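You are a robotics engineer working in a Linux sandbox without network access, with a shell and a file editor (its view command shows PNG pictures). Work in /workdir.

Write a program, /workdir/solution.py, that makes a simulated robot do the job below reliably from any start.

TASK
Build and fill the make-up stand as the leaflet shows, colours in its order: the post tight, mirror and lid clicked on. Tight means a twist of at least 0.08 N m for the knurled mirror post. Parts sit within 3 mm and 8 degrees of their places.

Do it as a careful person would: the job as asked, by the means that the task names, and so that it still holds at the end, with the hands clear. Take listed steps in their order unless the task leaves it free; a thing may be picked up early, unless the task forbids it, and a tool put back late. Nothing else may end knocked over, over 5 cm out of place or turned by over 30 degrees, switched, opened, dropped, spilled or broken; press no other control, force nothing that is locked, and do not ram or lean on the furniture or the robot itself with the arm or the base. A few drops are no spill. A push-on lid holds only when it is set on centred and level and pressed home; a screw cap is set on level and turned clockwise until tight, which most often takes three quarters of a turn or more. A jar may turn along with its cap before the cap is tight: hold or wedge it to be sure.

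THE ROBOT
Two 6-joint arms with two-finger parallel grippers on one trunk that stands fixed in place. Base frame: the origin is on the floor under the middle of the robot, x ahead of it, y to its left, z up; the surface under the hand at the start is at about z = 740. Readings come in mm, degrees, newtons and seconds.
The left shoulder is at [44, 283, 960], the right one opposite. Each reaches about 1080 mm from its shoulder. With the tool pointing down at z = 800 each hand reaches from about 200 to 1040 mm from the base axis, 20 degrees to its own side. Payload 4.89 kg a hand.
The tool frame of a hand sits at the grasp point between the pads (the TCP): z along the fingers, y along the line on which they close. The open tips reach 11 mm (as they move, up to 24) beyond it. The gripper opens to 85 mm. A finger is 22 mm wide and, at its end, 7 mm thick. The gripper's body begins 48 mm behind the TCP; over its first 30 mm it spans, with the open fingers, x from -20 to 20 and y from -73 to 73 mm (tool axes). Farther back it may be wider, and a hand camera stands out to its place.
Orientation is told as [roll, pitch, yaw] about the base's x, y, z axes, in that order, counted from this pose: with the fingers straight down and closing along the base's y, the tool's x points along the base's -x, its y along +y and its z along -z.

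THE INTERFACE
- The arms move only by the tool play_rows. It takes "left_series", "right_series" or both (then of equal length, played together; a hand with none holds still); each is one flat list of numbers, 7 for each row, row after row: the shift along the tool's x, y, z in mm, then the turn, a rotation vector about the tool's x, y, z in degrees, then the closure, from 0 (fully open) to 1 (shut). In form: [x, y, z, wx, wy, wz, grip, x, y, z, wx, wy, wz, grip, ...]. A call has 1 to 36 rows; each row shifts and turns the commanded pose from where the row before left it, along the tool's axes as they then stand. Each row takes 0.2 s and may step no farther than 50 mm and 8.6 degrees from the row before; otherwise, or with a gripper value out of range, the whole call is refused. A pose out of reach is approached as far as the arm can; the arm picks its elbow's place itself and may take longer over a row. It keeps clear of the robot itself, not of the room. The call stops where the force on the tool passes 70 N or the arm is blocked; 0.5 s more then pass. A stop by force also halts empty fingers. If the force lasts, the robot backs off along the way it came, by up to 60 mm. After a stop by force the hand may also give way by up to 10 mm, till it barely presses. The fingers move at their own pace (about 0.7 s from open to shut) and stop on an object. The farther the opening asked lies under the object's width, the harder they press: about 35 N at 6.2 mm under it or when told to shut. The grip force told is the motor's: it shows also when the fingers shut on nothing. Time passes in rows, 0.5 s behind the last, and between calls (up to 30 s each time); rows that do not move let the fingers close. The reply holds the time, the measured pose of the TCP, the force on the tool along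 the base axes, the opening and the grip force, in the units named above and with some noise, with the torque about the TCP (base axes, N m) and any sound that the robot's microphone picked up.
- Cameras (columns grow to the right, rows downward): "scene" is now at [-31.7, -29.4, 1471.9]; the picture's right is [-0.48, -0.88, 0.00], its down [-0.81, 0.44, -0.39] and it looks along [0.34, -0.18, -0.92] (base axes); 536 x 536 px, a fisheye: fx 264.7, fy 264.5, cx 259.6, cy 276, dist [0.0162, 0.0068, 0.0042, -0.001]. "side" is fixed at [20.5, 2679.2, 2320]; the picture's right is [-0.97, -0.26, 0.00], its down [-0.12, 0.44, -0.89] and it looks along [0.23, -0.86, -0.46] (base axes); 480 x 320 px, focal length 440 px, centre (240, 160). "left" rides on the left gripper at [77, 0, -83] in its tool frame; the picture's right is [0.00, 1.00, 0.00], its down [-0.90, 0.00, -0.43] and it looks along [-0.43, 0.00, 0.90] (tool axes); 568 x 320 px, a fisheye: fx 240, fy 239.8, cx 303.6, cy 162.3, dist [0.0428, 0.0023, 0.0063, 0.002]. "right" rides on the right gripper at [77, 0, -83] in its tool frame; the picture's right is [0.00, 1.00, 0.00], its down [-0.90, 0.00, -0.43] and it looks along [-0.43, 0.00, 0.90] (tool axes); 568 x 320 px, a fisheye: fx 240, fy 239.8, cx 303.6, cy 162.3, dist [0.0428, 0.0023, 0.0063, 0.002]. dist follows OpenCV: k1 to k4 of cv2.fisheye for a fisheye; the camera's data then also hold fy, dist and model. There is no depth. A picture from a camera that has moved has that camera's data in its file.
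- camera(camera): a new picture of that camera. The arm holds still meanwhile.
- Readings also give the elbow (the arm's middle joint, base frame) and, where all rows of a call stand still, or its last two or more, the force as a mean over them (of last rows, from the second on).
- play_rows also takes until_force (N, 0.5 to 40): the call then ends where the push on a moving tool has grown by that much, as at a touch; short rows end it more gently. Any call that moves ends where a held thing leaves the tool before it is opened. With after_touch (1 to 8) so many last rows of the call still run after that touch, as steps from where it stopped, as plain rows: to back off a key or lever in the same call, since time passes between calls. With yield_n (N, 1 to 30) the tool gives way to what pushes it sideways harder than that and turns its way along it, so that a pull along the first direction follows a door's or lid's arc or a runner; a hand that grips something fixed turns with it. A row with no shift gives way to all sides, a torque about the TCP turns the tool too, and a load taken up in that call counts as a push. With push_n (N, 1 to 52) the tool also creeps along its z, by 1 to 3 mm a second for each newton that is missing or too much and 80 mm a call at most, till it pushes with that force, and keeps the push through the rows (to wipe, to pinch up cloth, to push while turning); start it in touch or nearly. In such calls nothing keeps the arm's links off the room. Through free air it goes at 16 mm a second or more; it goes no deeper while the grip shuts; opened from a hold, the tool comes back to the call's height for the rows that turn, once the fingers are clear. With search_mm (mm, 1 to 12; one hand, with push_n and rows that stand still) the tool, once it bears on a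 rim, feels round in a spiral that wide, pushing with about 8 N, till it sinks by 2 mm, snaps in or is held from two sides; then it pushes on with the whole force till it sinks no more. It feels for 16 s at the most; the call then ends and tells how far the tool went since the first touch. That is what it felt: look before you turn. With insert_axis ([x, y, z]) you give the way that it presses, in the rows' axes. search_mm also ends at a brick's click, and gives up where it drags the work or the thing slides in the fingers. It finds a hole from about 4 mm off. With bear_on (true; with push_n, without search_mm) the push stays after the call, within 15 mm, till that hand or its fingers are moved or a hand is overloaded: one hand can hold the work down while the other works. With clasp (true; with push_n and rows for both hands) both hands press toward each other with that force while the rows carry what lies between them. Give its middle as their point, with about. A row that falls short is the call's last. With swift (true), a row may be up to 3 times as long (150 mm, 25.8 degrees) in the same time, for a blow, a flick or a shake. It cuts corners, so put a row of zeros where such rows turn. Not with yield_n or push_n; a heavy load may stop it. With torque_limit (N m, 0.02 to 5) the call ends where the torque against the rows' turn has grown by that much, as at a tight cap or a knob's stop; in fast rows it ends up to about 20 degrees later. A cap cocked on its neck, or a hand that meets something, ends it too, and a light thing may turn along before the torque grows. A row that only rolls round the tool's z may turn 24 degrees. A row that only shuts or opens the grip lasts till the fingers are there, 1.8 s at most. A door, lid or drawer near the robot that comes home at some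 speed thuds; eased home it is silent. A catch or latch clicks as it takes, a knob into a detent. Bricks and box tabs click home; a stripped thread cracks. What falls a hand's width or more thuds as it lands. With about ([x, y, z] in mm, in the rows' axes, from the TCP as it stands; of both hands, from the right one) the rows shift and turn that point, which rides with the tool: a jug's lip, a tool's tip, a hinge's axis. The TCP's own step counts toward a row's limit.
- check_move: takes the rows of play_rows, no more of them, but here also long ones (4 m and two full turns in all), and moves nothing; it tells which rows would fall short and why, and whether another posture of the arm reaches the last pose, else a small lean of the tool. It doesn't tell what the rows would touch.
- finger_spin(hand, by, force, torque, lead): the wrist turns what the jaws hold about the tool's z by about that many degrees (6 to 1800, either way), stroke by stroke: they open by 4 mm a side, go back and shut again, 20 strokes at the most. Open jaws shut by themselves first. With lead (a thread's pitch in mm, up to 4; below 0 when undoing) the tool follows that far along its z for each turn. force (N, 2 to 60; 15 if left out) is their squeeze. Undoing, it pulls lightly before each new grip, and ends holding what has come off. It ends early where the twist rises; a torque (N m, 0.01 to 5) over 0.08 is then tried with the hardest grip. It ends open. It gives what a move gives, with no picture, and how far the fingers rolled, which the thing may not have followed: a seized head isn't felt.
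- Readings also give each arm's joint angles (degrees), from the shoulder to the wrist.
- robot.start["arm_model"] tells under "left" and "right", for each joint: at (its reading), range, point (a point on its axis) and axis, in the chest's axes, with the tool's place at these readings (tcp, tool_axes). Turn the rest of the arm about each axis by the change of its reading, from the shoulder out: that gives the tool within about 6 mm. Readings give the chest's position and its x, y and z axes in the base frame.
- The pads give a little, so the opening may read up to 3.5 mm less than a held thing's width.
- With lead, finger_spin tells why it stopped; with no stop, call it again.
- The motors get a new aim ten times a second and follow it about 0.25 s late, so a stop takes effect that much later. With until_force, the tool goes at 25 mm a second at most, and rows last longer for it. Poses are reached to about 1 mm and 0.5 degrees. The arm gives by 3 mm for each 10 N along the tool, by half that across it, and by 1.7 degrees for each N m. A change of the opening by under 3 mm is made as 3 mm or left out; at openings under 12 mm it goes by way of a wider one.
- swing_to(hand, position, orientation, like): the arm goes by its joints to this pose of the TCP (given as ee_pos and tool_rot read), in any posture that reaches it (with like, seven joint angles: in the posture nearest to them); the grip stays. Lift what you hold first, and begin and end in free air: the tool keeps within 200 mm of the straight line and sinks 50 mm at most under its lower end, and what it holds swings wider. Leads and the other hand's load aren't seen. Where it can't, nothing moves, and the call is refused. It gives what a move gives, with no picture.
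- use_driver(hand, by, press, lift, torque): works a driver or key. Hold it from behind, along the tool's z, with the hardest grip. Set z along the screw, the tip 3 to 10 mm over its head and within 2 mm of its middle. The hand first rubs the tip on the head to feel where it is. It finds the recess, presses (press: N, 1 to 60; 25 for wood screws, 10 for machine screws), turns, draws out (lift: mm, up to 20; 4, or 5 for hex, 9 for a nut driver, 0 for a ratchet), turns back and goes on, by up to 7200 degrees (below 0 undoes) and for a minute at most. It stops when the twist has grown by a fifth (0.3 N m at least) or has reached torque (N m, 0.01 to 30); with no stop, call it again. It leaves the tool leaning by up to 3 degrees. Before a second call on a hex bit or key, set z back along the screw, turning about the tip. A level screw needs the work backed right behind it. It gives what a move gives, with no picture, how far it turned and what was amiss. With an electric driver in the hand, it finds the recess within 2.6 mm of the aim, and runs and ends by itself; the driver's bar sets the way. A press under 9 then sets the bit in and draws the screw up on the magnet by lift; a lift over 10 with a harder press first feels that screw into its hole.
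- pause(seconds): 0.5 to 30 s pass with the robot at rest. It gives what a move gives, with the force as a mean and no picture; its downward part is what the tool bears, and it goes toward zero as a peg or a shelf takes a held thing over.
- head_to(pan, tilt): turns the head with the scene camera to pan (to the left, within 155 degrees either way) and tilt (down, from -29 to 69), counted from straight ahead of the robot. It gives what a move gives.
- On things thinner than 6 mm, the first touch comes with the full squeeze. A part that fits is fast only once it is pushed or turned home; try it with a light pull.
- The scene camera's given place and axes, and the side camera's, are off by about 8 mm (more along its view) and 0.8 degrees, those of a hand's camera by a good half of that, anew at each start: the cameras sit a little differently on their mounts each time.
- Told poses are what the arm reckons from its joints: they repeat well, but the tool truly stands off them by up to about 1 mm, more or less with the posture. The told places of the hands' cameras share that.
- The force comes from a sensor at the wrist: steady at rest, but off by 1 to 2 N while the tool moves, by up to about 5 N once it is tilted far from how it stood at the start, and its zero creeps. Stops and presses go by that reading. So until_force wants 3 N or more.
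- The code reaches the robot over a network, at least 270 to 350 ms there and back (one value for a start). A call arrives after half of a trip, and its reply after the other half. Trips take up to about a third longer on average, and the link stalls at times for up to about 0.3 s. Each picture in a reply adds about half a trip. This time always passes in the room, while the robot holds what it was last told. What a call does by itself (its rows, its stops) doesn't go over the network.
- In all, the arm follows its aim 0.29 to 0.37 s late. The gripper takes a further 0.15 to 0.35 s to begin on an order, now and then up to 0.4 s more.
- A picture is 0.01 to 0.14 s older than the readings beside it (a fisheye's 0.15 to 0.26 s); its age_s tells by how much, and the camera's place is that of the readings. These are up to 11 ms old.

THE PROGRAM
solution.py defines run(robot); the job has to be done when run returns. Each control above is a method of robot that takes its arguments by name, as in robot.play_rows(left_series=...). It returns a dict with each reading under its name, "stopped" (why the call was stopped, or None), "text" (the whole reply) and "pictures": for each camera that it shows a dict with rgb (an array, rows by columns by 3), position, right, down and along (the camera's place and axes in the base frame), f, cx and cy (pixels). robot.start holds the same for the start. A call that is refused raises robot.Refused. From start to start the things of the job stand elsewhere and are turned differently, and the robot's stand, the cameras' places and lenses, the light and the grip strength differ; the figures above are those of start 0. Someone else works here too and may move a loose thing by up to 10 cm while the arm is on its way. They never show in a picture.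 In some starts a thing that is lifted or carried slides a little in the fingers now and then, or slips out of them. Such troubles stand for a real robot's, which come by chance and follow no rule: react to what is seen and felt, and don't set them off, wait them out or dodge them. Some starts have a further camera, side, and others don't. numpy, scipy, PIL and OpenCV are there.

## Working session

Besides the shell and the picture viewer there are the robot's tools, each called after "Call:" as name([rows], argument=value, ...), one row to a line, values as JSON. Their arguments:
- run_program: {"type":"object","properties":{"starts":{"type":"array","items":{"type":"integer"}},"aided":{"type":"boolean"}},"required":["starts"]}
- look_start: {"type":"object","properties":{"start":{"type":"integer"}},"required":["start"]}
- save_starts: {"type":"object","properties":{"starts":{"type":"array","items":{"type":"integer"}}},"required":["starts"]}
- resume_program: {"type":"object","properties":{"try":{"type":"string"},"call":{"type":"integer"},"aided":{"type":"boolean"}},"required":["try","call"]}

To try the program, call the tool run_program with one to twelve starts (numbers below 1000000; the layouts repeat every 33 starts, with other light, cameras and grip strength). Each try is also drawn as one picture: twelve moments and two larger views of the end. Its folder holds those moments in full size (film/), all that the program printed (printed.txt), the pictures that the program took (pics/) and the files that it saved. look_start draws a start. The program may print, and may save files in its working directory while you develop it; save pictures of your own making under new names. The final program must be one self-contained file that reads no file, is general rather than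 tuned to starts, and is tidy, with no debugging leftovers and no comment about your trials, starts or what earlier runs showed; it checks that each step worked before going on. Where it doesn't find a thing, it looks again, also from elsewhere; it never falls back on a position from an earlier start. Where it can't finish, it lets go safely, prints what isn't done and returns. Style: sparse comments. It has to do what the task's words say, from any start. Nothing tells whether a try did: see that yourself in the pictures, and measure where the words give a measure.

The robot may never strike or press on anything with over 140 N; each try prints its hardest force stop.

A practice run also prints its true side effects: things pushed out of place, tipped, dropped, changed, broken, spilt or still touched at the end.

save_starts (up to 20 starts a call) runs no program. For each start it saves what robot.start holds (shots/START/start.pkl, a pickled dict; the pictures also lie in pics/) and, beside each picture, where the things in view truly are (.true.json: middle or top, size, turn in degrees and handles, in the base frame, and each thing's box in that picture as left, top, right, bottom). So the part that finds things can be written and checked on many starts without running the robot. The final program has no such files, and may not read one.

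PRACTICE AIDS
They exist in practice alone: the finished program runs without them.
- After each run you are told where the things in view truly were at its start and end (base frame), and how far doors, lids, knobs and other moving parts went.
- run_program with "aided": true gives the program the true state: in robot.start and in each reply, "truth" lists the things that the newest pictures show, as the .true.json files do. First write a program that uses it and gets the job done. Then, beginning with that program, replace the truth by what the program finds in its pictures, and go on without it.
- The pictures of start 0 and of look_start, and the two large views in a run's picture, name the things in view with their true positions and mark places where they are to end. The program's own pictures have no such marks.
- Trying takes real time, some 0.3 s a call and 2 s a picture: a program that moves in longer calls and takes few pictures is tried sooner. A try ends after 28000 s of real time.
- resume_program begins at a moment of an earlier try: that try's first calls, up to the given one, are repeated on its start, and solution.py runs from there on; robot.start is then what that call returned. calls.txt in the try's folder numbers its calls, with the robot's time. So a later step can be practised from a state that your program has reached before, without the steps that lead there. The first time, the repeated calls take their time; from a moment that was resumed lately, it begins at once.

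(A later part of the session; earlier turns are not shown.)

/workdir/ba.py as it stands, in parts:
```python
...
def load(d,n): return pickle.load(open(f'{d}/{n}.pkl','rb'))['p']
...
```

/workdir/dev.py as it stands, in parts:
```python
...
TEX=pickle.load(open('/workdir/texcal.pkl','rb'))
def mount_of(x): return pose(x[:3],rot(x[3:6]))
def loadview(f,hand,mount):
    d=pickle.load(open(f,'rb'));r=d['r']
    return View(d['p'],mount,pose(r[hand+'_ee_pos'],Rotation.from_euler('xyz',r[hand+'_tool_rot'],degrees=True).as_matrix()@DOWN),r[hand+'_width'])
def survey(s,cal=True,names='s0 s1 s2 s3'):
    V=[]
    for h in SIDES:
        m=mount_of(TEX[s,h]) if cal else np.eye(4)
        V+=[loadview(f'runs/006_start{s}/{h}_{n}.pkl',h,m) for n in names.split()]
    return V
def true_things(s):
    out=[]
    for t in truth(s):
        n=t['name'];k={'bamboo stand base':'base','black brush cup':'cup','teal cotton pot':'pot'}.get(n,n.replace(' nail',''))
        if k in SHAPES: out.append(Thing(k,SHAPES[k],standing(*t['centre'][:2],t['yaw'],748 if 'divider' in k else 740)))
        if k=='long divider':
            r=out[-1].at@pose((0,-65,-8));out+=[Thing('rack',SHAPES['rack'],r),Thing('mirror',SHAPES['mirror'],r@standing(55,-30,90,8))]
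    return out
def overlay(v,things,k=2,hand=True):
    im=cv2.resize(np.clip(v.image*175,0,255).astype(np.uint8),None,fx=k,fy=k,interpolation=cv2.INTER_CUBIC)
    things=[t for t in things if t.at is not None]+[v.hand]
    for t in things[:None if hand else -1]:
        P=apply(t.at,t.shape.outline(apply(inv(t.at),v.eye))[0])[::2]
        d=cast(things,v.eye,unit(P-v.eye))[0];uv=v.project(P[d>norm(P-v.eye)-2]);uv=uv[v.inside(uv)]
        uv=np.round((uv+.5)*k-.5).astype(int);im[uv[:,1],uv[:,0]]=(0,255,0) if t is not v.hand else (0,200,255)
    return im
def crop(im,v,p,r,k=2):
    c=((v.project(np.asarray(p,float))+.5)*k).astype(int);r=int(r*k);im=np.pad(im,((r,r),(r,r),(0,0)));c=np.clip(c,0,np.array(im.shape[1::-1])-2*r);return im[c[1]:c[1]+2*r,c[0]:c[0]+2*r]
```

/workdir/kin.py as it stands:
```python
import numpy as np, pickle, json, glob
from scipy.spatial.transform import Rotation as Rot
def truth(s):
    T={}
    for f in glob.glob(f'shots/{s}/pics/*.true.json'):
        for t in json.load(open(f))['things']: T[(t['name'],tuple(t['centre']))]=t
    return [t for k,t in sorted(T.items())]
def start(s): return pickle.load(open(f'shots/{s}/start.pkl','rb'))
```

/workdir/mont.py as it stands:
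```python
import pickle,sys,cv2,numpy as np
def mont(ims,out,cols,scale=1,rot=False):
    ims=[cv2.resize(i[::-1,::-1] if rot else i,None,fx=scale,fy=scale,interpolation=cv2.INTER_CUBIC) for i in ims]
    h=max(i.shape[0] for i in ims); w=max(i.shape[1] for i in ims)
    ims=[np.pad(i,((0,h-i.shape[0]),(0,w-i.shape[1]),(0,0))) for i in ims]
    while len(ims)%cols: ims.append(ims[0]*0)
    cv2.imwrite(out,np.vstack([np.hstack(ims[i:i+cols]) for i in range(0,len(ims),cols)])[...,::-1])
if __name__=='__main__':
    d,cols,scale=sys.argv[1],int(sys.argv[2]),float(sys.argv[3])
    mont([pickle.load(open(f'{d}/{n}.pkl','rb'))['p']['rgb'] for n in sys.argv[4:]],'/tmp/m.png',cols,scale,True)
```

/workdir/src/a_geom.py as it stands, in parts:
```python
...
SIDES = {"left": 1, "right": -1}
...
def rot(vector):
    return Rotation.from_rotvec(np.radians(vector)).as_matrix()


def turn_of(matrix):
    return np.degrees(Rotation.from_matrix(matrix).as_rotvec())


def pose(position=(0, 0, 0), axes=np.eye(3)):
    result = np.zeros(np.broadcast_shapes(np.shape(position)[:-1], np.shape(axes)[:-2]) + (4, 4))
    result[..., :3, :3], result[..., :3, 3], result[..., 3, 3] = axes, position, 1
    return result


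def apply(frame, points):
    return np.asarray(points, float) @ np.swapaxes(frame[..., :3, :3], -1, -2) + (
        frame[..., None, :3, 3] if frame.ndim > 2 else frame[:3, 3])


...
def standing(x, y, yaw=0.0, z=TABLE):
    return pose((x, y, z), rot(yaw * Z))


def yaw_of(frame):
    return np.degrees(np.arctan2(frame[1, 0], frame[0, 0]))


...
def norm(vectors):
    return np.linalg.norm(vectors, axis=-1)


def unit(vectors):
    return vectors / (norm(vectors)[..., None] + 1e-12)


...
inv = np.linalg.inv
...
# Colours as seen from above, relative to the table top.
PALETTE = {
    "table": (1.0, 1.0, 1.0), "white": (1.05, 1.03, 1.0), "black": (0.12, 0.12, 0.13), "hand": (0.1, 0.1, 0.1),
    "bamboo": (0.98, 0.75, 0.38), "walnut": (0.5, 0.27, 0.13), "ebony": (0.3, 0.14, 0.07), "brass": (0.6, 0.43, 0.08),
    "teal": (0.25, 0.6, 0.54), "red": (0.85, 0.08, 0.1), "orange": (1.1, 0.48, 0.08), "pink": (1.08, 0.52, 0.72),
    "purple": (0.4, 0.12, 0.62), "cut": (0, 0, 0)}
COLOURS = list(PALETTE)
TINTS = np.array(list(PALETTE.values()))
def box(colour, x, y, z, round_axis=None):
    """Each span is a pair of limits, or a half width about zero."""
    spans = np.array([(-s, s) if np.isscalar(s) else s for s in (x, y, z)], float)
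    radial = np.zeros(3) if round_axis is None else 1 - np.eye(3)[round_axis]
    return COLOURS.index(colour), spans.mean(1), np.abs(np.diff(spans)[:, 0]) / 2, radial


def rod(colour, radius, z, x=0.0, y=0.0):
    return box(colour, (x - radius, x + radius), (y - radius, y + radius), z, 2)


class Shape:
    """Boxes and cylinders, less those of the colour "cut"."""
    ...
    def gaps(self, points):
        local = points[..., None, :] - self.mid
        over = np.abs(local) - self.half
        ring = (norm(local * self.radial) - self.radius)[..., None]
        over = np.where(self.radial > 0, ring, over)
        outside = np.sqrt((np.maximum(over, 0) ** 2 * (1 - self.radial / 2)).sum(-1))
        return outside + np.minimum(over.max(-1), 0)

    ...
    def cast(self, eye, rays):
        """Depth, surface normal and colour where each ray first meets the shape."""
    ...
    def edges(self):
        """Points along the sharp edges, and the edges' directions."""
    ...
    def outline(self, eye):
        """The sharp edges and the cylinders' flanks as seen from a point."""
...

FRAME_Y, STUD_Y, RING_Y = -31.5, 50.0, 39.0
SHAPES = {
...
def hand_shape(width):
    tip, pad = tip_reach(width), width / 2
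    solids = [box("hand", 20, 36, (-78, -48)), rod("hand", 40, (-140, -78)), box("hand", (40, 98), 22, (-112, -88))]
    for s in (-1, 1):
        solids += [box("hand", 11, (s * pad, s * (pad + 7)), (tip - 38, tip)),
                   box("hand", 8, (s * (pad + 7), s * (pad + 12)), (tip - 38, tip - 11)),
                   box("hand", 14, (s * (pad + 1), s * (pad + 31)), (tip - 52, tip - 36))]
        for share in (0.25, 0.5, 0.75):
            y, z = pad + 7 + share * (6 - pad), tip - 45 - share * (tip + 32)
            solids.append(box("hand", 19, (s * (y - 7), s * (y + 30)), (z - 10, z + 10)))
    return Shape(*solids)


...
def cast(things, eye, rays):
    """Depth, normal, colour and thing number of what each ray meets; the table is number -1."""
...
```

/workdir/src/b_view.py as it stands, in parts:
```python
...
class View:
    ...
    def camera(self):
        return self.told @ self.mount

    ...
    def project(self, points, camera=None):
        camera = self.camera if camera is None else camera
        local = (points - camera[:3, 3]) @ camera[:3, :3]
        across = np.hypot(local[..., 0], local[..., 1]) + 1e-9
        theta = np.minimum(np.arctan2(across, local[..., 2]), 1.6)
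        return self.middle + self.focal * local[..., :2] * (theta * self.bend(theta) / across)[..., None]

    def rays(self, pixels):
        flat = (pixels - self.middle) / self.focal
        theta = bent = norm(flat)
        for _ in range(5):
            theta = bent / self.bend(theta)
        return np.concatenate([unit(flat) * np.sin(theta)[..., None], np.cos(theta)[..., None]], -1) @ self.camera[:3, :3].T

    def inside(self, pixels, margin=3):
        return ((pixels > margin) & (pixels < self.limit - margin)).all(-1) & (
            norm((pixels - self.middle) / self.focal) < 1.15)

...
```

View /tmp/m.png

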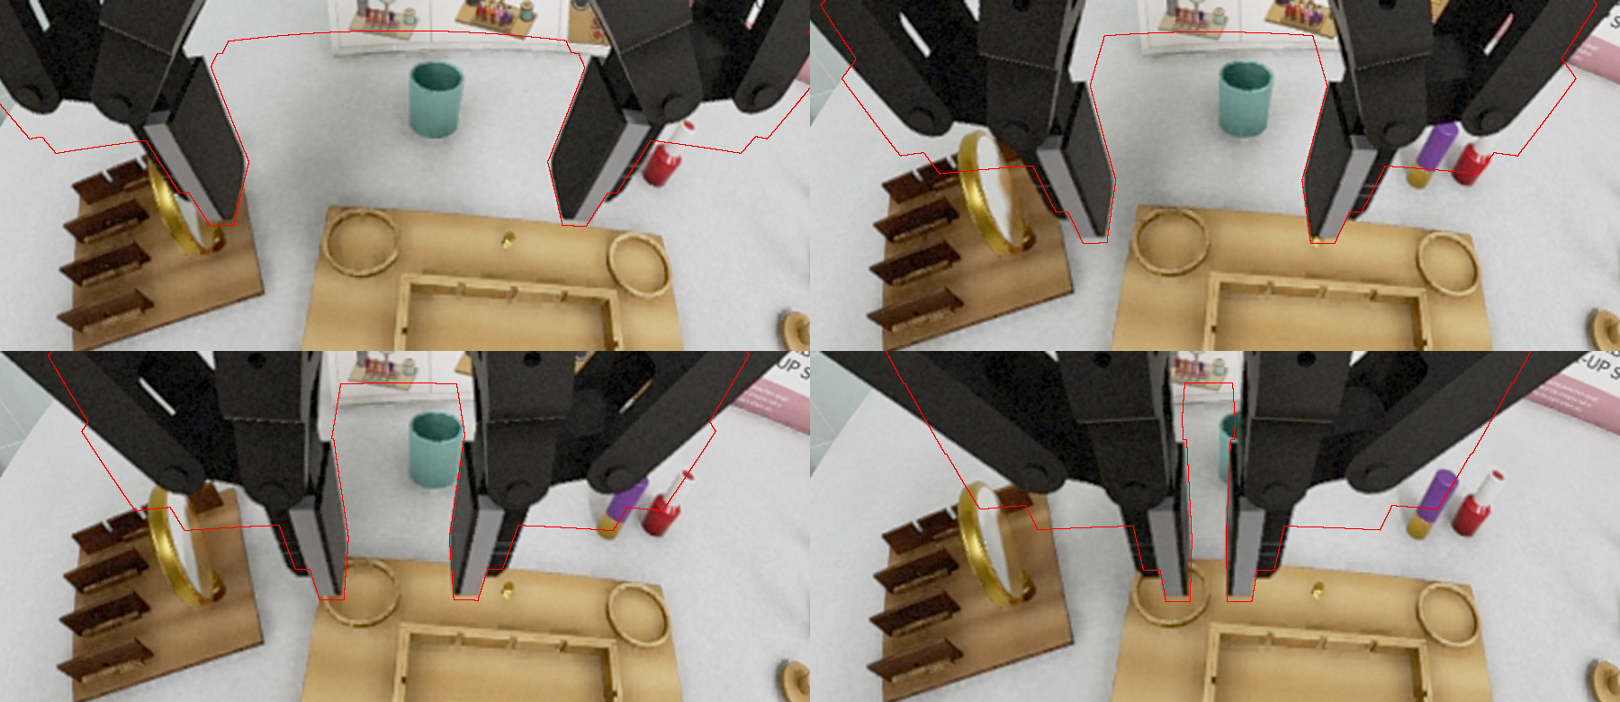

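```bash
cd /workdir && python - <<'E'
s=open('src/a_geom.py').read()
a=s.index('    solids = [box("hand", 20, 36');b=s.index('    return Shape(*solids)')
s=s[:a]+'''    solids = [box("hand", 20, 36, (-78, -48)), rod("hand", 40, (-140, -78)), box("hand", (40, 98), 22, (-112, -88))]
    for s in (-1, 1):
        solids += [box("hand", 11, (s * pad, s * (pad + 7)), (tip - 42, tip)),
                   box("hand", 9, (s * (pad + 7), s * (pad + 12)), (tip - 42, tip - 9)),
                   box("hand", 14, (s * (pad + 1), s * (pad + 32)), (tip - 58, tip - 40))]
        for share in (0.25, 0.6):
            inner, outer, z = pad + share * (8 - pad), pad + 38 + share * (32 - pad), tip - 52 - share * (tip + 32)
            solids.append(box("hand", 19, (s * inner, s * outer), (z - 10, z + 10)))
'''+s[b:]
a=s.index('PALETTE = {');b=s.index('COLOURS = list')
s=s[:a]+'''PALETTE = {
    "table": (0.9, 0.9, 0.9), "white": (1.0, 0.98, 0.96), "black": (0.12, 0.12, 0.12), "hand": (0.12, 0.12, 0.12),
    "bamboo": (0.87, 0.66, 0.35), "walnut": (0.55, 0.36, 0.19), "ebony": (0.24, 0.11, 0.04), "brass": (0.6, 0.44, 0.12),
    "teal": (0.3, 0.52, 0.47), "red": (0.68, 0.1, 0.11), "orange": (0.9, 0.41, 0.09), "pink": (0.9, 0.5, 0.63),
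    "purple": (0.36, 0.17, 0.52), "cut": (0, 0, 1)}
'''+s[b:]
open('src/a_geom.py','w').write(s)
E
cat >> src/b_view.py <<'E'

    @functools.cached_property
    def likeness(self):
        """For each pixel and colour, from 0 to 1: how well it suits, next to the colour that suits best."""
        def traits(rgb):
            logs = np.log(rgb + 0.05)
            return -np.diff(logs), np.log(rgb.max(-1) + 0.15)
        (chroma, light), (chromas, lights) = traits(self.image), traits(TINTS.astype(np.float32))
        depth = norm(chromas)
        heading = np.arctan2(chromas[:, 1], chromas[:, 0])
        along = (chroma @ [np.cos(heading), np.sin(heading)] - depth) / (0.07 + 0.22 * depth)
        across = chroma @ [-np.sin(heading), np.cos(heading)] / (0.06 + 0.05 * depth)
        misfit = along ** 2 + across ** 2 + ((light[..., None] - lights) / 0.3) ** 2
        return np.exp((np.minimum(misfit.min(-1, keepdims=True), 12) - misfit) / 4).astype(np.float16)

    def sample(self, pixels):
        grid = pixels.astype(np.float32).reshape(len(pixels), -1, 2)
        values = cv2.remap(self.image, grid, None, cv2.INTER_CUBIC, borderMode=cv2.BORDER_REPLICATE)
        return values.reshape(pixels.shape[:-1] + (3,))


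CONTRAST = np.array([[0.25, 0.25, 0.2], [1.2, -1.2, 0], [0, 1, -1]]).T


def match_edges(view, thing, scene, reach):
    """Finds the thing's edges in a picture, up to reach pixels from where they are expected.

    Gives the points on the thing, the edges' normals in the picture, where they were found, and how clearly."""
    eye, scene = view.eye, scene + [view.hand]
    points, tangents = thing.shape.outline(apply(inv(thing.at), eye))
    stride = max(1, int(norm(thing.centre - eye) * len(points) ** 0.5 / 2500))
    points, tangents = apply(thing.at, points[::stride]), tangents[::stride] @ thing.at[:3, :3].T
    pixels = view.project(points)
    along = view.project(points + tangents) - pixels
    keep = view.inside(pixels) & (norm(along) * norm(points - eye) > 0.3 * view.focal[0])
    keep[keep] = cast(scene, eye, unit(points[keep] - eye))[0] > norm(points[keep] - eye) - 1.5
    points, pixels, along = points[keep], pixels[keep], unit(along[keep])
    across = along[:, ::-1] * [1, -1]
    sides = view.rays(pixels + np.array([-0.8, 0.8, -2.5, 2.5])[:, None, None] * across)
    depth, normal, colour, owner = (a.reshape(4, len(points), *a.shape[1:]) for a in cast(scene, eye, sides.reshape(-1, 3)))
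    behind = depth[:2] > depth[1::-1] + 6
    shade = (0.72 + 0.28 * normal[:2, :, 2]) * np.where(behind & (colour[0] == colour[1]), 0.8, 1)
    expected = np.diff(TINTS[colour[:2]] * shade[..., None], axis=0)[0] @ CONTRAST
    keep = (norm(expected) > 0.035) & (owner != len(scene) - 1).all(0)
    points, pixels, along, across, expected = (a[keep] for a in (points, pixels, along, across, expected))
    if not len(points):
        return points, across, pixels, np.zeros(0)
    steps = np.arange(-reach - 1.5, reach + 1.6, 0.5)
    lines = pixels[:, None] + steps[:, None] * across[:, None]
    profile = sum(view.sample(lines + k * along[:, None]) for k in (-1, 0, 1)) @ CONTRAST / 3
    slope = ((profile[:, 4:] - profile[:, :-4]) * unit(expected)[:, None]).sum(-1)
    before, middle, after, steps = slope[:, :-2], slope[:, 1:-1], slope[:, 2:], steps[3:-3]
    clarity = np.clip(middle / (0.02 + 0.35 * norm(expected))[:, None], 0, 1.5) * (middle >= np.maximum(before, after))
    best = np.arange(len(points)), (clarity * np.exp(-(steps / reach) ** 2)).argmax(1)
    offset = steps[best[1]] + 0.25 * (after - before)[best] / np.maximum((2 * middle - before - after)[best], 1e-3)
    return points, across, pixels + np.clip(offset, -reach, reach)[:, None] * across, np.minimum(clarity[best], 1)


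def twist(frame, change):
    """The motion that shifts and turns by the six numbers of change along the frame's axes."""
    return frame @ pose(change[:3], rot(change[3:])) @ inv(frame)


FLAT = (30, 30, 0.001, 0.001, 0.001, 20)
FREE = (10, 10, 10, 15, 15, 15)


def fit(views, scene, groups, reaches=(5, 3, 2), mounts=()):
    """Moves each group (things, frame, slack along the frame's six axes), and the mounts, onto the pictures' edges."""
    slack = np.concatenate([group[2] for group in groups] + [(8, 8, 12, 1, 1, 1)] * len(mounts))
    total = np.zeros(len(slack))
    for reach in reaches:
        slopes, misses, weights = [], [], []
        for view, (i, (things, frame, _)) in itertools.product(views, enumerate(groups)):
            for thing in things:
                points, across, found, clarity = match_edges(view, thing, scene, reach)
                pixels = view.project(points)
                rate = ((view.project(points[:, None] + 0.1 * np.eye(3)) - pixels[:, None]) * across[:, None]).sum(-1) / 0.1
                slope = np.zeros((len(points), len(slack)))
                for j, axes, sign in [(i, frame, 1)] + [
                        (len(groups) + k, view.camera, -1) for k, mount in enumerate(mounts) if mount is view.mount]:
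                    lever = np.radians(np.cross(points - axes[:3, 3], rate))
                    slope[:, 6 * j:6 * j + 6] = sign * np.hstack([rate @ axes[:3, :3], lever @ axes[:3, :3]])
                slopes.append(slope)
                misses.append(((found - pixels) * across).sum(-1))
                weights.append(clarity ** 2)
        slope, miss, weight = np.vstack(slopes), np.concatenate(misses), np.concatenate(weights)
        change = np.zeros(len(slack))
        for scale in reach * np.array([1, 0.6, 0.4, 0.3, 0.25, 0.25]):
            heavy = slope.T * (0.3 * weight / (1 + ((miss - slope @ change) / scale) ** 2) ** 2)
            change = np.linalg.solve(heavy @ slope + np.diag(slack ** -2.0), heavy @ miss - total / slack ** 2)
        total += change
        for (things, frame, _), part in zip(groups, change.reshape(-1, 6)):
            for thing in things:
                thing.at = twist(frame, part) @ thing.at
        for mount, part in zip(mounts, change.reshape(-1, 6)[len(groups):]):
            mount[:] = mount @ twist(np.eye(4), part)


def support(views, scene, things):
    """The share of the things' edges that the pictures show where they are expected."""
    seen = []
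    for view, thing in itertools.product(views, things):
        points, _, found, clarity = match_edges(view, thing, scene, 2)
        seen.append(clarity * np.exp(-(norm(found - view.project(points)) / 1.3) ** 2))
    seen = np.concatenate(seen)
    return seen.sum() / (len(seen) + 5)
E
python - <<'E'
from dev import *
for s in (1,3,4,7,9,13):
    T=true_things(s);V=survey(s,False);T0=[t.at.copy() for t in T]
    M=[V[0].mount,V[-1].mount]
    rack=[t for t in T if t.name in('rack','mirror') or 'div' in t.name]
    G=lambda:[(rack,pose(rack[0].centre),FLAT)]+[([t],pose(t.centre),FLAT) for t in T if t not in rack]
    t0=time.time();fit(V,T,G(),(14,10,7,5,3,2,2),M)
    print(s,'t',round(time.time()-t0,1))
    for h,m in zip(SIDES,M): print(' ',h,m[:3,3],turn_of(m[:3,:3]),'tex',TEX[s,h])
    print('  err',np.array([norm(t.at[:3,3]-a[:3,3]) for t,a in zip(T,T0)]).round(1));print('  sup',np.array([support(V,T,[t]) for t in T]))
print([t.name for t in T])
E
```

```text
1 t 3.8
  left [-0.49  1.61  1.9 ] [-0.18  0.27  0.24] tex [ 0.4   1.36 -6.33 -0.33  0.2  -0.67]
  right [2.43 2.44 6.39] [0.42 0.37 0.49] tex [ 3.08  1.66  0.27  0.12  0.34 -0.1 ]
  err [1.3 1.7 1.3 1.3 1.4 2.4 2.4 2.2 2.  1.3 1.7 0.8 2.1 1.3 1.3 1.3 3.6]
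  sup [0.69 0.79 0.65 0.65 0.61 0.79 0.64 0.79 0.62 0.73 0.61 0.71 0.63 0.56 0.65 0.58 0.68]
3 t 3.5
  left [-0.67  2.33  1.37] [-0.11  0.31  0.19] tex [-0.78  2.14 -6.82 -0.21  0.39 -0.91]
  right [-2.82  3.05 -5.81] [ 0.05 -0.46 -0.42] tex [-3.62  1.97 -4.83 -0.25 -0.21 -1.13]
  err [1.8 2.7 1.7 1.6 1.6 1.4 1.  1.9 1.3 1.9 0.7 1.3 1.  1.4 1.5 1.6 1.1]
  sup [0.74 0.77 0.74 0.71 0.64 0.77 0.6  0.8  0.63 0.72 0.57 0.71 0.59 0.58 0.68 0.65 0.44]
4 t 3.8
  left [ 3.19  2.78 -7.34] [-0.22 -0.2   0.14] tex [  3.3    2.89 -13.25  -0.29  -0.27   0.12]
  right [ 0.05  3.58 -3.99] [ 0.35 -0.26 -0.17] tex [ 0.08  3.09  6.26  0.22 -0.28 -0.05]
  err [0.9 1.8 0.9 0.8 0.8 0.9 1.7 1.2 1.2 0.9 1.1 0.8 0.8 0.7 0.8 0.8 1.3]
  sup [0.75 0.76 0.56 0.65 0.61 0.77 0.61 0.78 0.68 0.73 0.6  0.76 0.63 0.65 0.71 0.52 0.48]
7 t 3.9
  left [-2.66 -1.77  9.31] [0.23 0.08 0.2 ] tex [-3.   -2.91 14.88  0.06  0.12 -0.18]
  right [3.54 4.18 2.94] [ 0.15 -0.32 -0.38] tex [ 1.47  3.07 -5.04 -0.09  0.08 -0.81]
  err [1.2 1.3 0.9 1.2 1.4 0.7 0.2 0.5 0.3 1.4 1.4 1.6 0.7 1.4 1.2 1.  0.5]
  sup [0.72 0.76 0.64 0.66 0.54 0.78 0.62 0.8  0.63 0.76 0.63 0.7  0.58 0.56 0.68 0.61 0.53]
9 t 4.1
  left [-1.04 -4.7  -0.01] [ 0.06 -0.16 -0.24] tex [ 1.29 -6.94 -6.5  -0.35 -0.6   0.71]
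  right [ 1.91 -0.78  7.79] [0.39 0.05 0.39] tex [ 3.22 -3.03 -1.81 -0.13 -0.09  0.09]
  err [0.4 1.2 1.9 2.1 1.9 0.8 1.  0.9 1.3 1.  0.3 1.3 0.9 2.4 2.3 2.2 1.7]
  sup [0.72 0.81 0.66 0.69 0.61 0.77 0.61 0.78 0.63 0.74 0.59 0.74 0.62 0.7  0.72 0.67 0.58]
13 t 4.1
  left [1.77 4.63 6.65] [0.26 0.72 0.02] tex [ 4.39  2.45 -3.79 -0.15  0.33 -0.32]
  right [-0.99 -2.93  9.76] [-0.25 -0.17 -0.12] tex [-2.68 -3.52  3.41 -0.42  0.09 -0.33]
  err [0.8 1.2 0.3 0.1 0.5 0.7 1.3 1.2 1.1 1.1 0.9 0.8 0.7 0.6 0.4 0.2 1.5]
  sup [0.68 0.75 0.64 0.64 0.5  0.76 0.66 0.8  0.64 0.77 0.64 0.73 0.6  0.52 0.59 0.56 0.45]
['base', 'cup', 'long divider', 'rack', 'mirror', 'orange lipstick', 'orange polish', 'pink lipstick', 'pink polish', 'purple lipstick', 'purple polish', 'red lipstick', 'red polish', 'short divider', 'short divider', 'short divider', 'pot']
```

```bash
cd /workdir && python - <<'E'
from dev import *
from scipy.optimize import least_squares
for s in (1,3,9):
    T=true_things(s);V=survey(s,False,'s0 s1 s2 s3 t0 t1 t2 t3 t4 t5');T0=[t.at.copy() for t in T]
    M=[V[0].mount,V[-1].mount]
    rack=[t for t in T if t.name in('rack','mirror') or 'div' in t.name]
    G=lambda:[(rack,pose(rack[0].centre),FLAT)]+[([t],pose(t.centre),FLAT) for t in T if t not in rack]
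    fit(V,T,G(),(14,10,7,5,3,2,2,2),M)
    print(s)
    for h,m in zip(SIDES,M): print(' ',h,m[:3,3],turn_of(m[:3,:3]))
    print('  err',np.array([(t.at[:2,3]-a[:2,3]) for t,a in zip(T,T0)]).T.round(1));print('  sup',np.array([support(V,T,[t]) for t in T]))
    for hv in (V[:10],V[10:]):
        D=[[np.concatenate(x) for x in zip(*[match_edges(v,t,T,3) for t in T])] for v in hv]
        f0,m0,d0=hv[0].focal.copy(),hv[0].middle.copy(),list(hv[0].dist)
        def f(x):
            out=[]
            for v,(P,a,u,c) in zip(hv,D):
                v.focal=f0+x[6];v.middle=m0+x[7:9];v.dist=[d0[0]+x[9]/100]+d0[1:]
                out.append((((u-v.project(P,v.camera@twist(np.eye(4),x[:6])))*a).sum(1)*c)[c>.5])
            return np.concatenate(out)
        r=least_squares(f,np.zeros(10),loss='cauchy',f_scale=.5);print('  lens',r.x,np.median(abs(f(np.zeros(10)))).round(3),np.median(abs(r.fun)).round(3),f0,m0,d0)
    if s==3: mont([crop(overlay(V[2],T,4),V[2],T[0].centre,130,4)[200:-200],crop(overlay(V[3],T,4),V[3],rack[1].centre,80,4)],'/tmp/m.png',2,1,True)
E
```

```text
1
  left [0.77 2.06 2.73] [-0.15  0.07  0.23]
  right [3.16 2.06 6.77] [0.32 0.27 0.52]
  err [[ 1.2  1.1  1.4  1.4  1.3  1.2  0.8  2.   1.1  1.1  0.9  0.3  0.5  1.5  1.5  1.5  3.6]
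 [-0.4  0.2 -0.2 -0.1 -0.  -2.  -2.1 -1.4 -1.5 -1.4 -1.6 -0.7 -2.   0.1 -0.  -0.1 -2. ]]
  sup [0.65 0.75 0.65 0.64 0.53 0.71 0.61 0.78 0.6  0.7  0.61 0.68 0.63 0.55 0.69 0.63 0.67]
  lens [ 0.14 -0.37 -1.99 -0.18 -0.18 -0.01  1.42 -0.63  0.42  0.04] 0.5 0.486 [240.  239.8] [303.6 162.3] [np.float64(0.0428), np.float64(0.0023), np.float64(0.0063), np.float64(0.002)]
  lens [-0.21  0.12 -0.   -0.02 -0.28  0.   -0.02 -1.32  0.11 -0.04] 0.472 0.471 [240.  239.8] [303.6 162.3] [np.float64(0.0428), np.float64(0.0023), np.float64(0.0063), np.float64(0.002)]
3
  left [-0.    2.39  1.14] [-0.1   0.18  0.13]
  right [-2.86  2.47 -4.92] [-0.06 -0.41 -0.44]
  err [[-0.7 -1.2 -0.6 -0.6 -0.7 -0.5 -0.6 -1.4 -1.  -1.8 -0.2 -0.1 -0.8 -0.6 -0.6 -0.6 -1.3]
 [-1.8 -1.4 -1.5 -1.4 -1.4 -1.4 -0.2 -0.1  0.2 -0.2 -1.  -0.4 -0.8 -1.3 -1.4 -1.4  0.1]]
  sup [0.71 0.77 0.74 0.72 0.59 0.75 0.53 0.73 0.57 0.7  0.58 0.65 0.55 0.68 0.77 0.7  0.51]
  lens [-0.22 -0.1  -1.15 -0.03 -0.29  0.01  0.81 -1.42  0.01  0.02] 0.409 0.399 [240.  239.8] [303.6 162.3] [np.float64(0.0428), np.float64(0.0023), np.float64(0.0063), np.float64(0.002)]
  lens [ 0.43 -0.07 -0.82 -0.12  0.32 -0.    0.94  1.63  0.36 -0.27] 0.551 0.536 [240.  239.8] [303.6 162.3] [np.float64(0.0428), np.float64(0.0023), np.float64(0.0063), np.float64(0.002)]
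9
  left [-0.65 -5.92  0.22] [-0.12 -0.22 -0.22]
  right [ 2.58 -1.5   7.82] [ 0.25 -0.04  0.41]
  err [[-0.4 -1.2 -1.3 -1.2 -0.9 -0.5  0.4 -0.7 -1.  -0.7 -0.2 -1.3 -0.5 -1.4 -1.4 -1.4 -0.2]
 [-0.3 -0.9 -0.9 -1.2 -1.3 -0.  -0.4 -0.1 -0.7 -0.6 -0.3 -0.6 -0.2 -1.6 -1.4 -1.2 -1.8]]
  sup [0.7  0.8  0.77 0.69 0.55 0.67 0.56 0.77 0.59 0.69 0.57 0.73 0.6  0.55 0.7  0.66 0.57]
  lens [ 0.15 -0.17 -1.13  0.05 -0.1   0.    0.9  -0.32 -0.33 -0.06] 0.424 0.423 [240.  239.8] [303.6 162.3] [np.float64(0.0428), np.float64(0.0023), np.float64(0.0063), np.float64(0.002)]
  lens [ 0.02 -0.16 -0.4  -0.05 -0.05  0.    0.32 -0.19  0.05 -0.03] 0.549 0.546 [240.  239.8] [303.6 162.3] [np.float64(0.0428), np.float64(0.0023), np.float64(0.0063), np.float64(0.002)]
```

View /tmp/m.png

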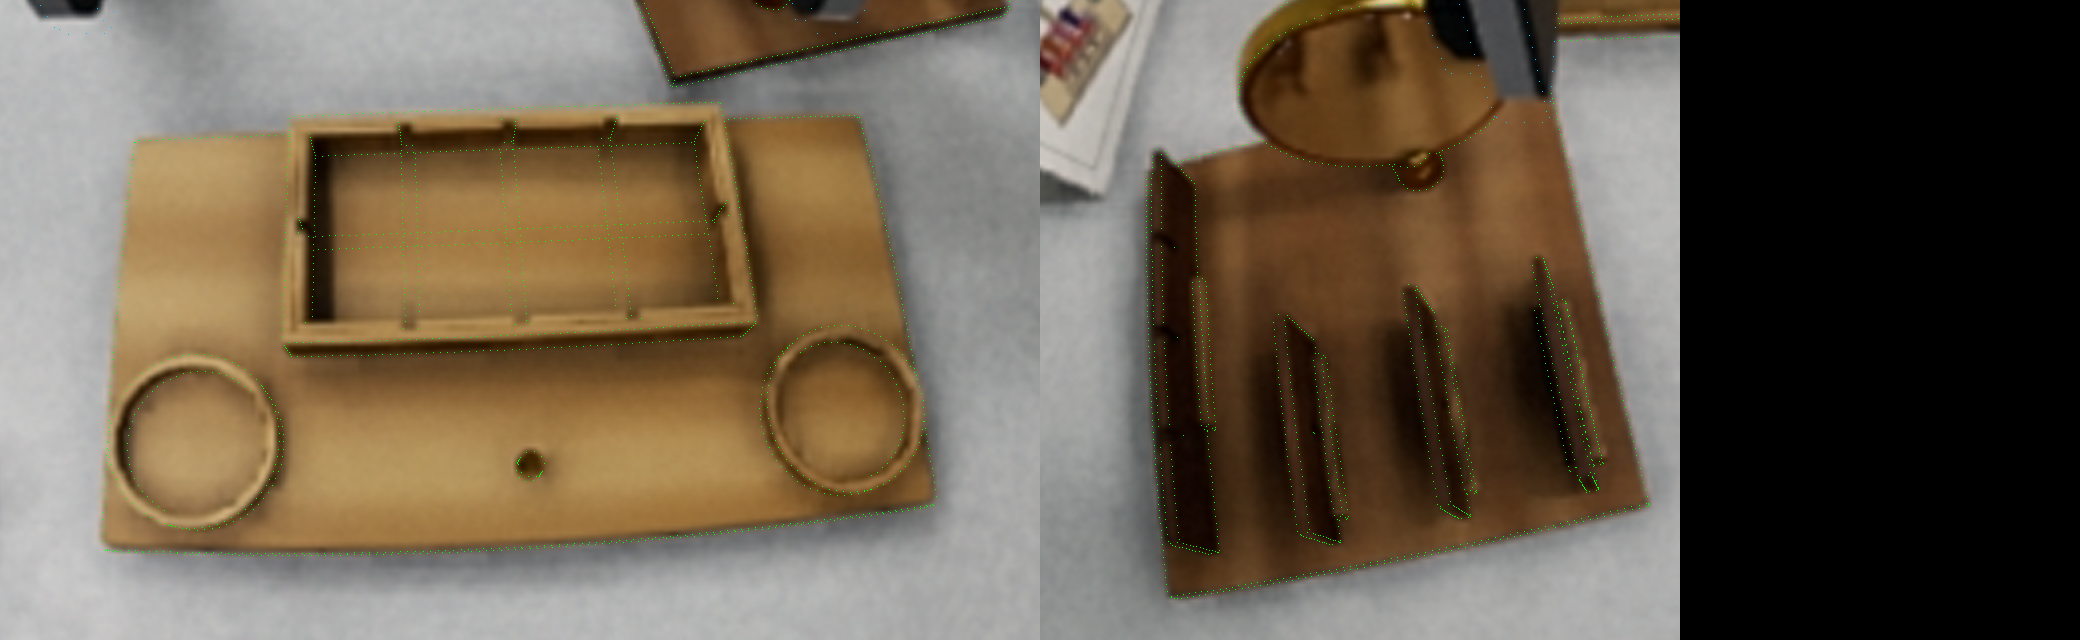

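```bash
cd /workdir && cat > dims.py <<'E'
from dev import *
def residual_table(V,T,t,reach=2):
    """mean offset (mm, along the model's outward direction) per model edge"""
    rows={}
    for v in V:
        P,a,u,c=match_edges(v,t,T,reach);r=((u-v.project(P))*a).sum(1)
        J=((v.project(P[:,None]+.1*t.at[:3,:3].T)-v.project(P)[:,None])*a[:,None]).sum(-1)/.1
        Q=apply(inv(t.at),P);g=np.abs(t.shape.gaps(Q))
        for q,j,ri,ci,gi in zip(Q,J,r,c,g):
            if ci<.6: continue
            i=len(gi)-1-np.argmax(gi[::-1]<.06);l=q-t.shape.mid[i];on=np.abs(np.abs(l)-t.shape.half[i])<.02
            if t.shape.round[i]:
                d=unit(l*t.shape.radial[i]);ax=1-t.shape.radial[i];e=on@ax
                rows.setdefault((i,'rim%.0f'%(q@ax) if e else 'flank'),[]).append((j@d,j@ax*e,ri))
            else:
                k=np.flatnonzero(on)
                if len(k)==2: rows.setdefault((i,' '.join('xyz'[m]+'%.1f'%q[m] for m in k)),[]).append((j[k[0]],j[k[1]],ri))
    for k in sorted(rows):
        A=np.array(rows[k])
        if len(A)<40: continue
        w=np.ones(len(A))
        for _ in range(8):
            x=np.linalg.solve((A[:,:2].T*w)@A[:,:2]+np.eye(2)*3,(A[:,:2].T*w)@A[:,2]);e=A[:,2]-A[:,:2]@x;w=1/(1+(e/.5)**2)
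        print(k,len(A),x,'med',np.median(abs(A[:,2])).round(2),np.median(abs(e)).round(2))
if __name__=='__main__':
    m=mount_of(np.load('cal20.npy'));print(np.load('cal20.npy'))
    T=true_things(20);T[0].at=standing(781,77,-94)
    V=[loadview(f'runs/004_start20/base{i}.pkl','left',m) for i in (1,2,3,4,5,6,7,8,9,10,12,14,15,16,17)]
    fit(V,T,[([T[0]],pose(T[0].centre),FLAT)],(7,5,3,2,2,2),[m]);print(m[:3,3],turn_of(m[:3,:3]),T[0].at[:3,3],yaw_of(T[0].at),support(V,T,T[:1]))
    b=T[0].at.copy()
    for v in V:
        T[0].at=b.copy();fit([v],T,[([T[0]],pose(T[0].centre),FLAT)],(3,2,2));print(v.eye.round(),(T[0].at-b)[:2,3],round(yaw_of(T[0].at)-yaw_of(b),2),round(support([v],T,T[:1]),2),end=' | ')
    T[0].at=b;print();residual_table(V,T,T[0])
E
python dims.py
```

```text
[-0.39  4.58  7.27 -0.12  0.26 -0.12  0.28]
[-0.02  4.75  7.44] [-0.08  0.12  0.29] [780.16  76.74 740.  ] -94.19863168817979 0.6062772471151451
[680. 124. 911.] [-0.03 -0.03] -0.07 0.66 | [611. 124. 900.] [ 0.25 -0.04] -0.07 0.63 | [743. 129. 953.] [-0.25 -0.04] 0.05 0.61 | [743.  43. 913.] [0.71 0.71] 0.07 0.54 | [767. 110. 951.] [ 0.46 -0.02] 0.0 0.57 | [743. 119. 953.] [-0.37  0.18] 0.14 0.57 | [744. 207. 912.] [ 0.1  -0.01] -0.14 0.6 | [767. 138. 952.] [ 0.47 -0.14] -0.06 0.57 | [ 686.  183. 1000.] [-0.67 -0.14] -0.13 0.73 | [684.  66. 999.] [-0.18 -0.14] -0.04 0.78 | [783. 230. 888.] [0.   0.28] -0.03 0.58 | [724. 190. 893.] [ 0.18 -0.04] -0.04 0.54 | [724.  60. 893.] [-0.07  0.04] -0.03 0.54 | [720. 130. 893.] [-0.03  0.4 ] 0.42 0.58 | [719. 120. 894.] [-0.65 -0.33] -0.01 0.6 | 
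(np.int64(0), 'x-140.0 z12.0') 277 [-0.01 -0.03] med 0.18 0.18
(np.int64(0), 'x140.0 z12.0') 136 [-0.21  0.35] med 0.17 0.14
(np.int64(0), 'y-75.0 z0.0') 143 [-0.16  1.32] med 0.51 0.46
(np.int64(0), 'y-75.0 z12.0') 373 [-0.7   0.32] med 0.88 0.42
(np.int64(0), 'y75.0 z12.0') 400 [-1.09  0.33] med 0.68 0.15
(np.int64(1), 'x-77.0 z30.0') 181 [ 0.02 -0.46] med 0.23 0.22
(np.int64(1), 'x77.0 z30.0') 84 [-0.4  -0.11] med 0.42 0.21
(np.int64(1), 'y-72.5 z12.0') 69 [-0.35  0.52] med 0.41 0.15
(np.int64(1), 'y-72.5 z30.0') 357 [0.24 0.2 ] med 0.64 0.54
(np.int64(1), 'y9.5 z30.0') 327 [ 0.42 -0.05] med 0.49 0.21
(np.int64(2), 'x70.0 z12.0') 90 [0.81 0.74] med 1.26 0.27
(np.int64(2), 'y-65.5 z12.0') 69 [0.17 0.06] med 0.34 0.28
(np.int64(2), 'y2.5 z12.0') 128 [0.95 0.86] med 1.54 0.48
(np.int64(7), 'rim12') 128 [-0.58  0.98] med 1.19 0.56
(np.int64(7), 'rim20') 308 [-0.4   0.77] med 0.56 0.27
(np.int64(8), 'rim12') 100 [-0.76  1.24] med 1.43 0.28
(np.int64(8), 'rim20') 181 [-0.37  0.51] med 0.43 0.19
(np.int64(9), 'rim12') 95 [0.62 0.36] med 1.19 0.86
(np.int64(10), 'rim12') 65 [0.43 0.46] med 1.06 0.86
(np.int64(11), 'rim24') 42 [ 0.02 -0.14] med 0.77 0.74
```

```bash
cd /workdir && python - <<'E'
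s=open('src/b_view.py').read()
s=s.replace('''    keep = (norm(expected) > 0.035) & (owner != len(scene) - 1).all(0)
''','''    nook = (colour[0] == colour[1]) & ~behind.any(0) & (depth[:2].mean(0) < norm(points - eye))
    keep = (norm(expected) > 0.035) & (owner != len(scene) - 1).all(0) & ~nook
''')
open('src/b_view.py','w').write(s)
s=open('src/a_geom.py').read().replace('-31.5, 50.0, 39.0','-30.0, 50.0, 40.0');open('src/a_geom.py','w').write(s)
s=open('dims.py').read()
s=s.replace("append((j@d,j@ax*e,ri))","append((j@d,j@ax*e,ri,j[0],j[1]))").replace("append((j[k[0]],j[k[1]],ri))","append((j[k[0]],j[k[1]],ri,0,0))")
s=s.replace("x=np.linalg.solve((A[:,:2].T*w)@A[:,:2]+np.eye(2)*3,(A[:,:2].T*w)@A[:,2]);e=A[:,2]-A[:,:2]@x","B=A[:,[0,1,3,4]];x=np.linalg.solve((B.T*w)@B+np.eye(4)*3,(B.T*w)@A[:,2]);e=A[:,2]-B@x").replace("print(k,","print(*k,")
open('dims.py','w').write(s)
E
python dims.py
```

```text
[-0.39  4.58  7.27 -0.12  0.26 -0.12  0.28]
[-0.49  4.73  7.33] [-0.06  0.27 -0.07] [779.64  77.06 740.  ] -93.8522088744991 0.8012312727090395
[680. 123. 911.] [ 0.25 -0.14] -0.01 0.8 | [611. 124. 900.] [-0.01 -0.26] -0.02 0.71 | [743. 129. 953.] [ 0.09 -0.15] 0.01 0.83 | [744.  43. 913.] [0.16 0.26] -0.04 0.84 | [768. 110. 951.] [-0.07 -0.04] 0.05 0.78 | [742. 119. 953.] [-0.13  0.34] 0.03 0.87 | [743. 207. 912.] [-0.    0.11] -0.08 0.81 | [767. 138. 952.] [-0.02 -0.12] 0.02 0.76 | [ 686.  183. 1000.] [-0.01  0.07] -0.11 0.76 | [685.  66. 999.] [-0.13 -0.14] 0.11 0.83 | [783. 229. 888.] [ 0.05 -0.11] 0.07 0.78 | [724. 189. 894.] [-0.1 -0. ] -0.0 0.8 | [724.  60. 893.] [0.06 0.26] 0.0 0.75 | [720. 130. 893.] [-0.19  0.05] -0.05 0.84 | [719. 120. 894.] [ 0.08 -0.03] 0.01 0.83 | 
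0 x-140.0 z12.0 277 [0.08 0.25 0.   0.  ] med 0.19 0.19
0 x140.0 z12.0 136 [-0.21  0.52  0.    0.  ] med 0.27 0.16
0 y-75.0 z0.0 108 [0.46 0.34 0.   0.  ] med 0.31 0.35
0 y-75.0 z12.0 501 [0.07 0.27 0.   0.  ] med 0.22 0.22
0 y75.0 z12.0 401 [-0.11  0.24  0.    0.  ] med 0.16 0.15
1 x-77.0 z30.0 185 [ 0.02 -0.38  0.    0.  ] med 0.27 0.19
1 x77.0 z30.0 83 [-0.26 -0.08  0.    0.  ] med 0.25 0.13
1 y-71.0 z30.0 354 [-0.01 -0.31  0.    0.  ] med 0.24 0.19
1 y11.0 z30.0 326 [-0.06 -0.35  0.    0.  ] med 0.22 0.16
2 y-64.0 z12.0 70 [-0.24  0.    0.    0.  ] med 0.45 0.26
7 rim20 308 [-0.29  0.4  -0.38  0.1 ] med 0.53 0.23
8 rim20 179 [-0.29  0.36  0.29  0.03] med 0.44 0.15
```

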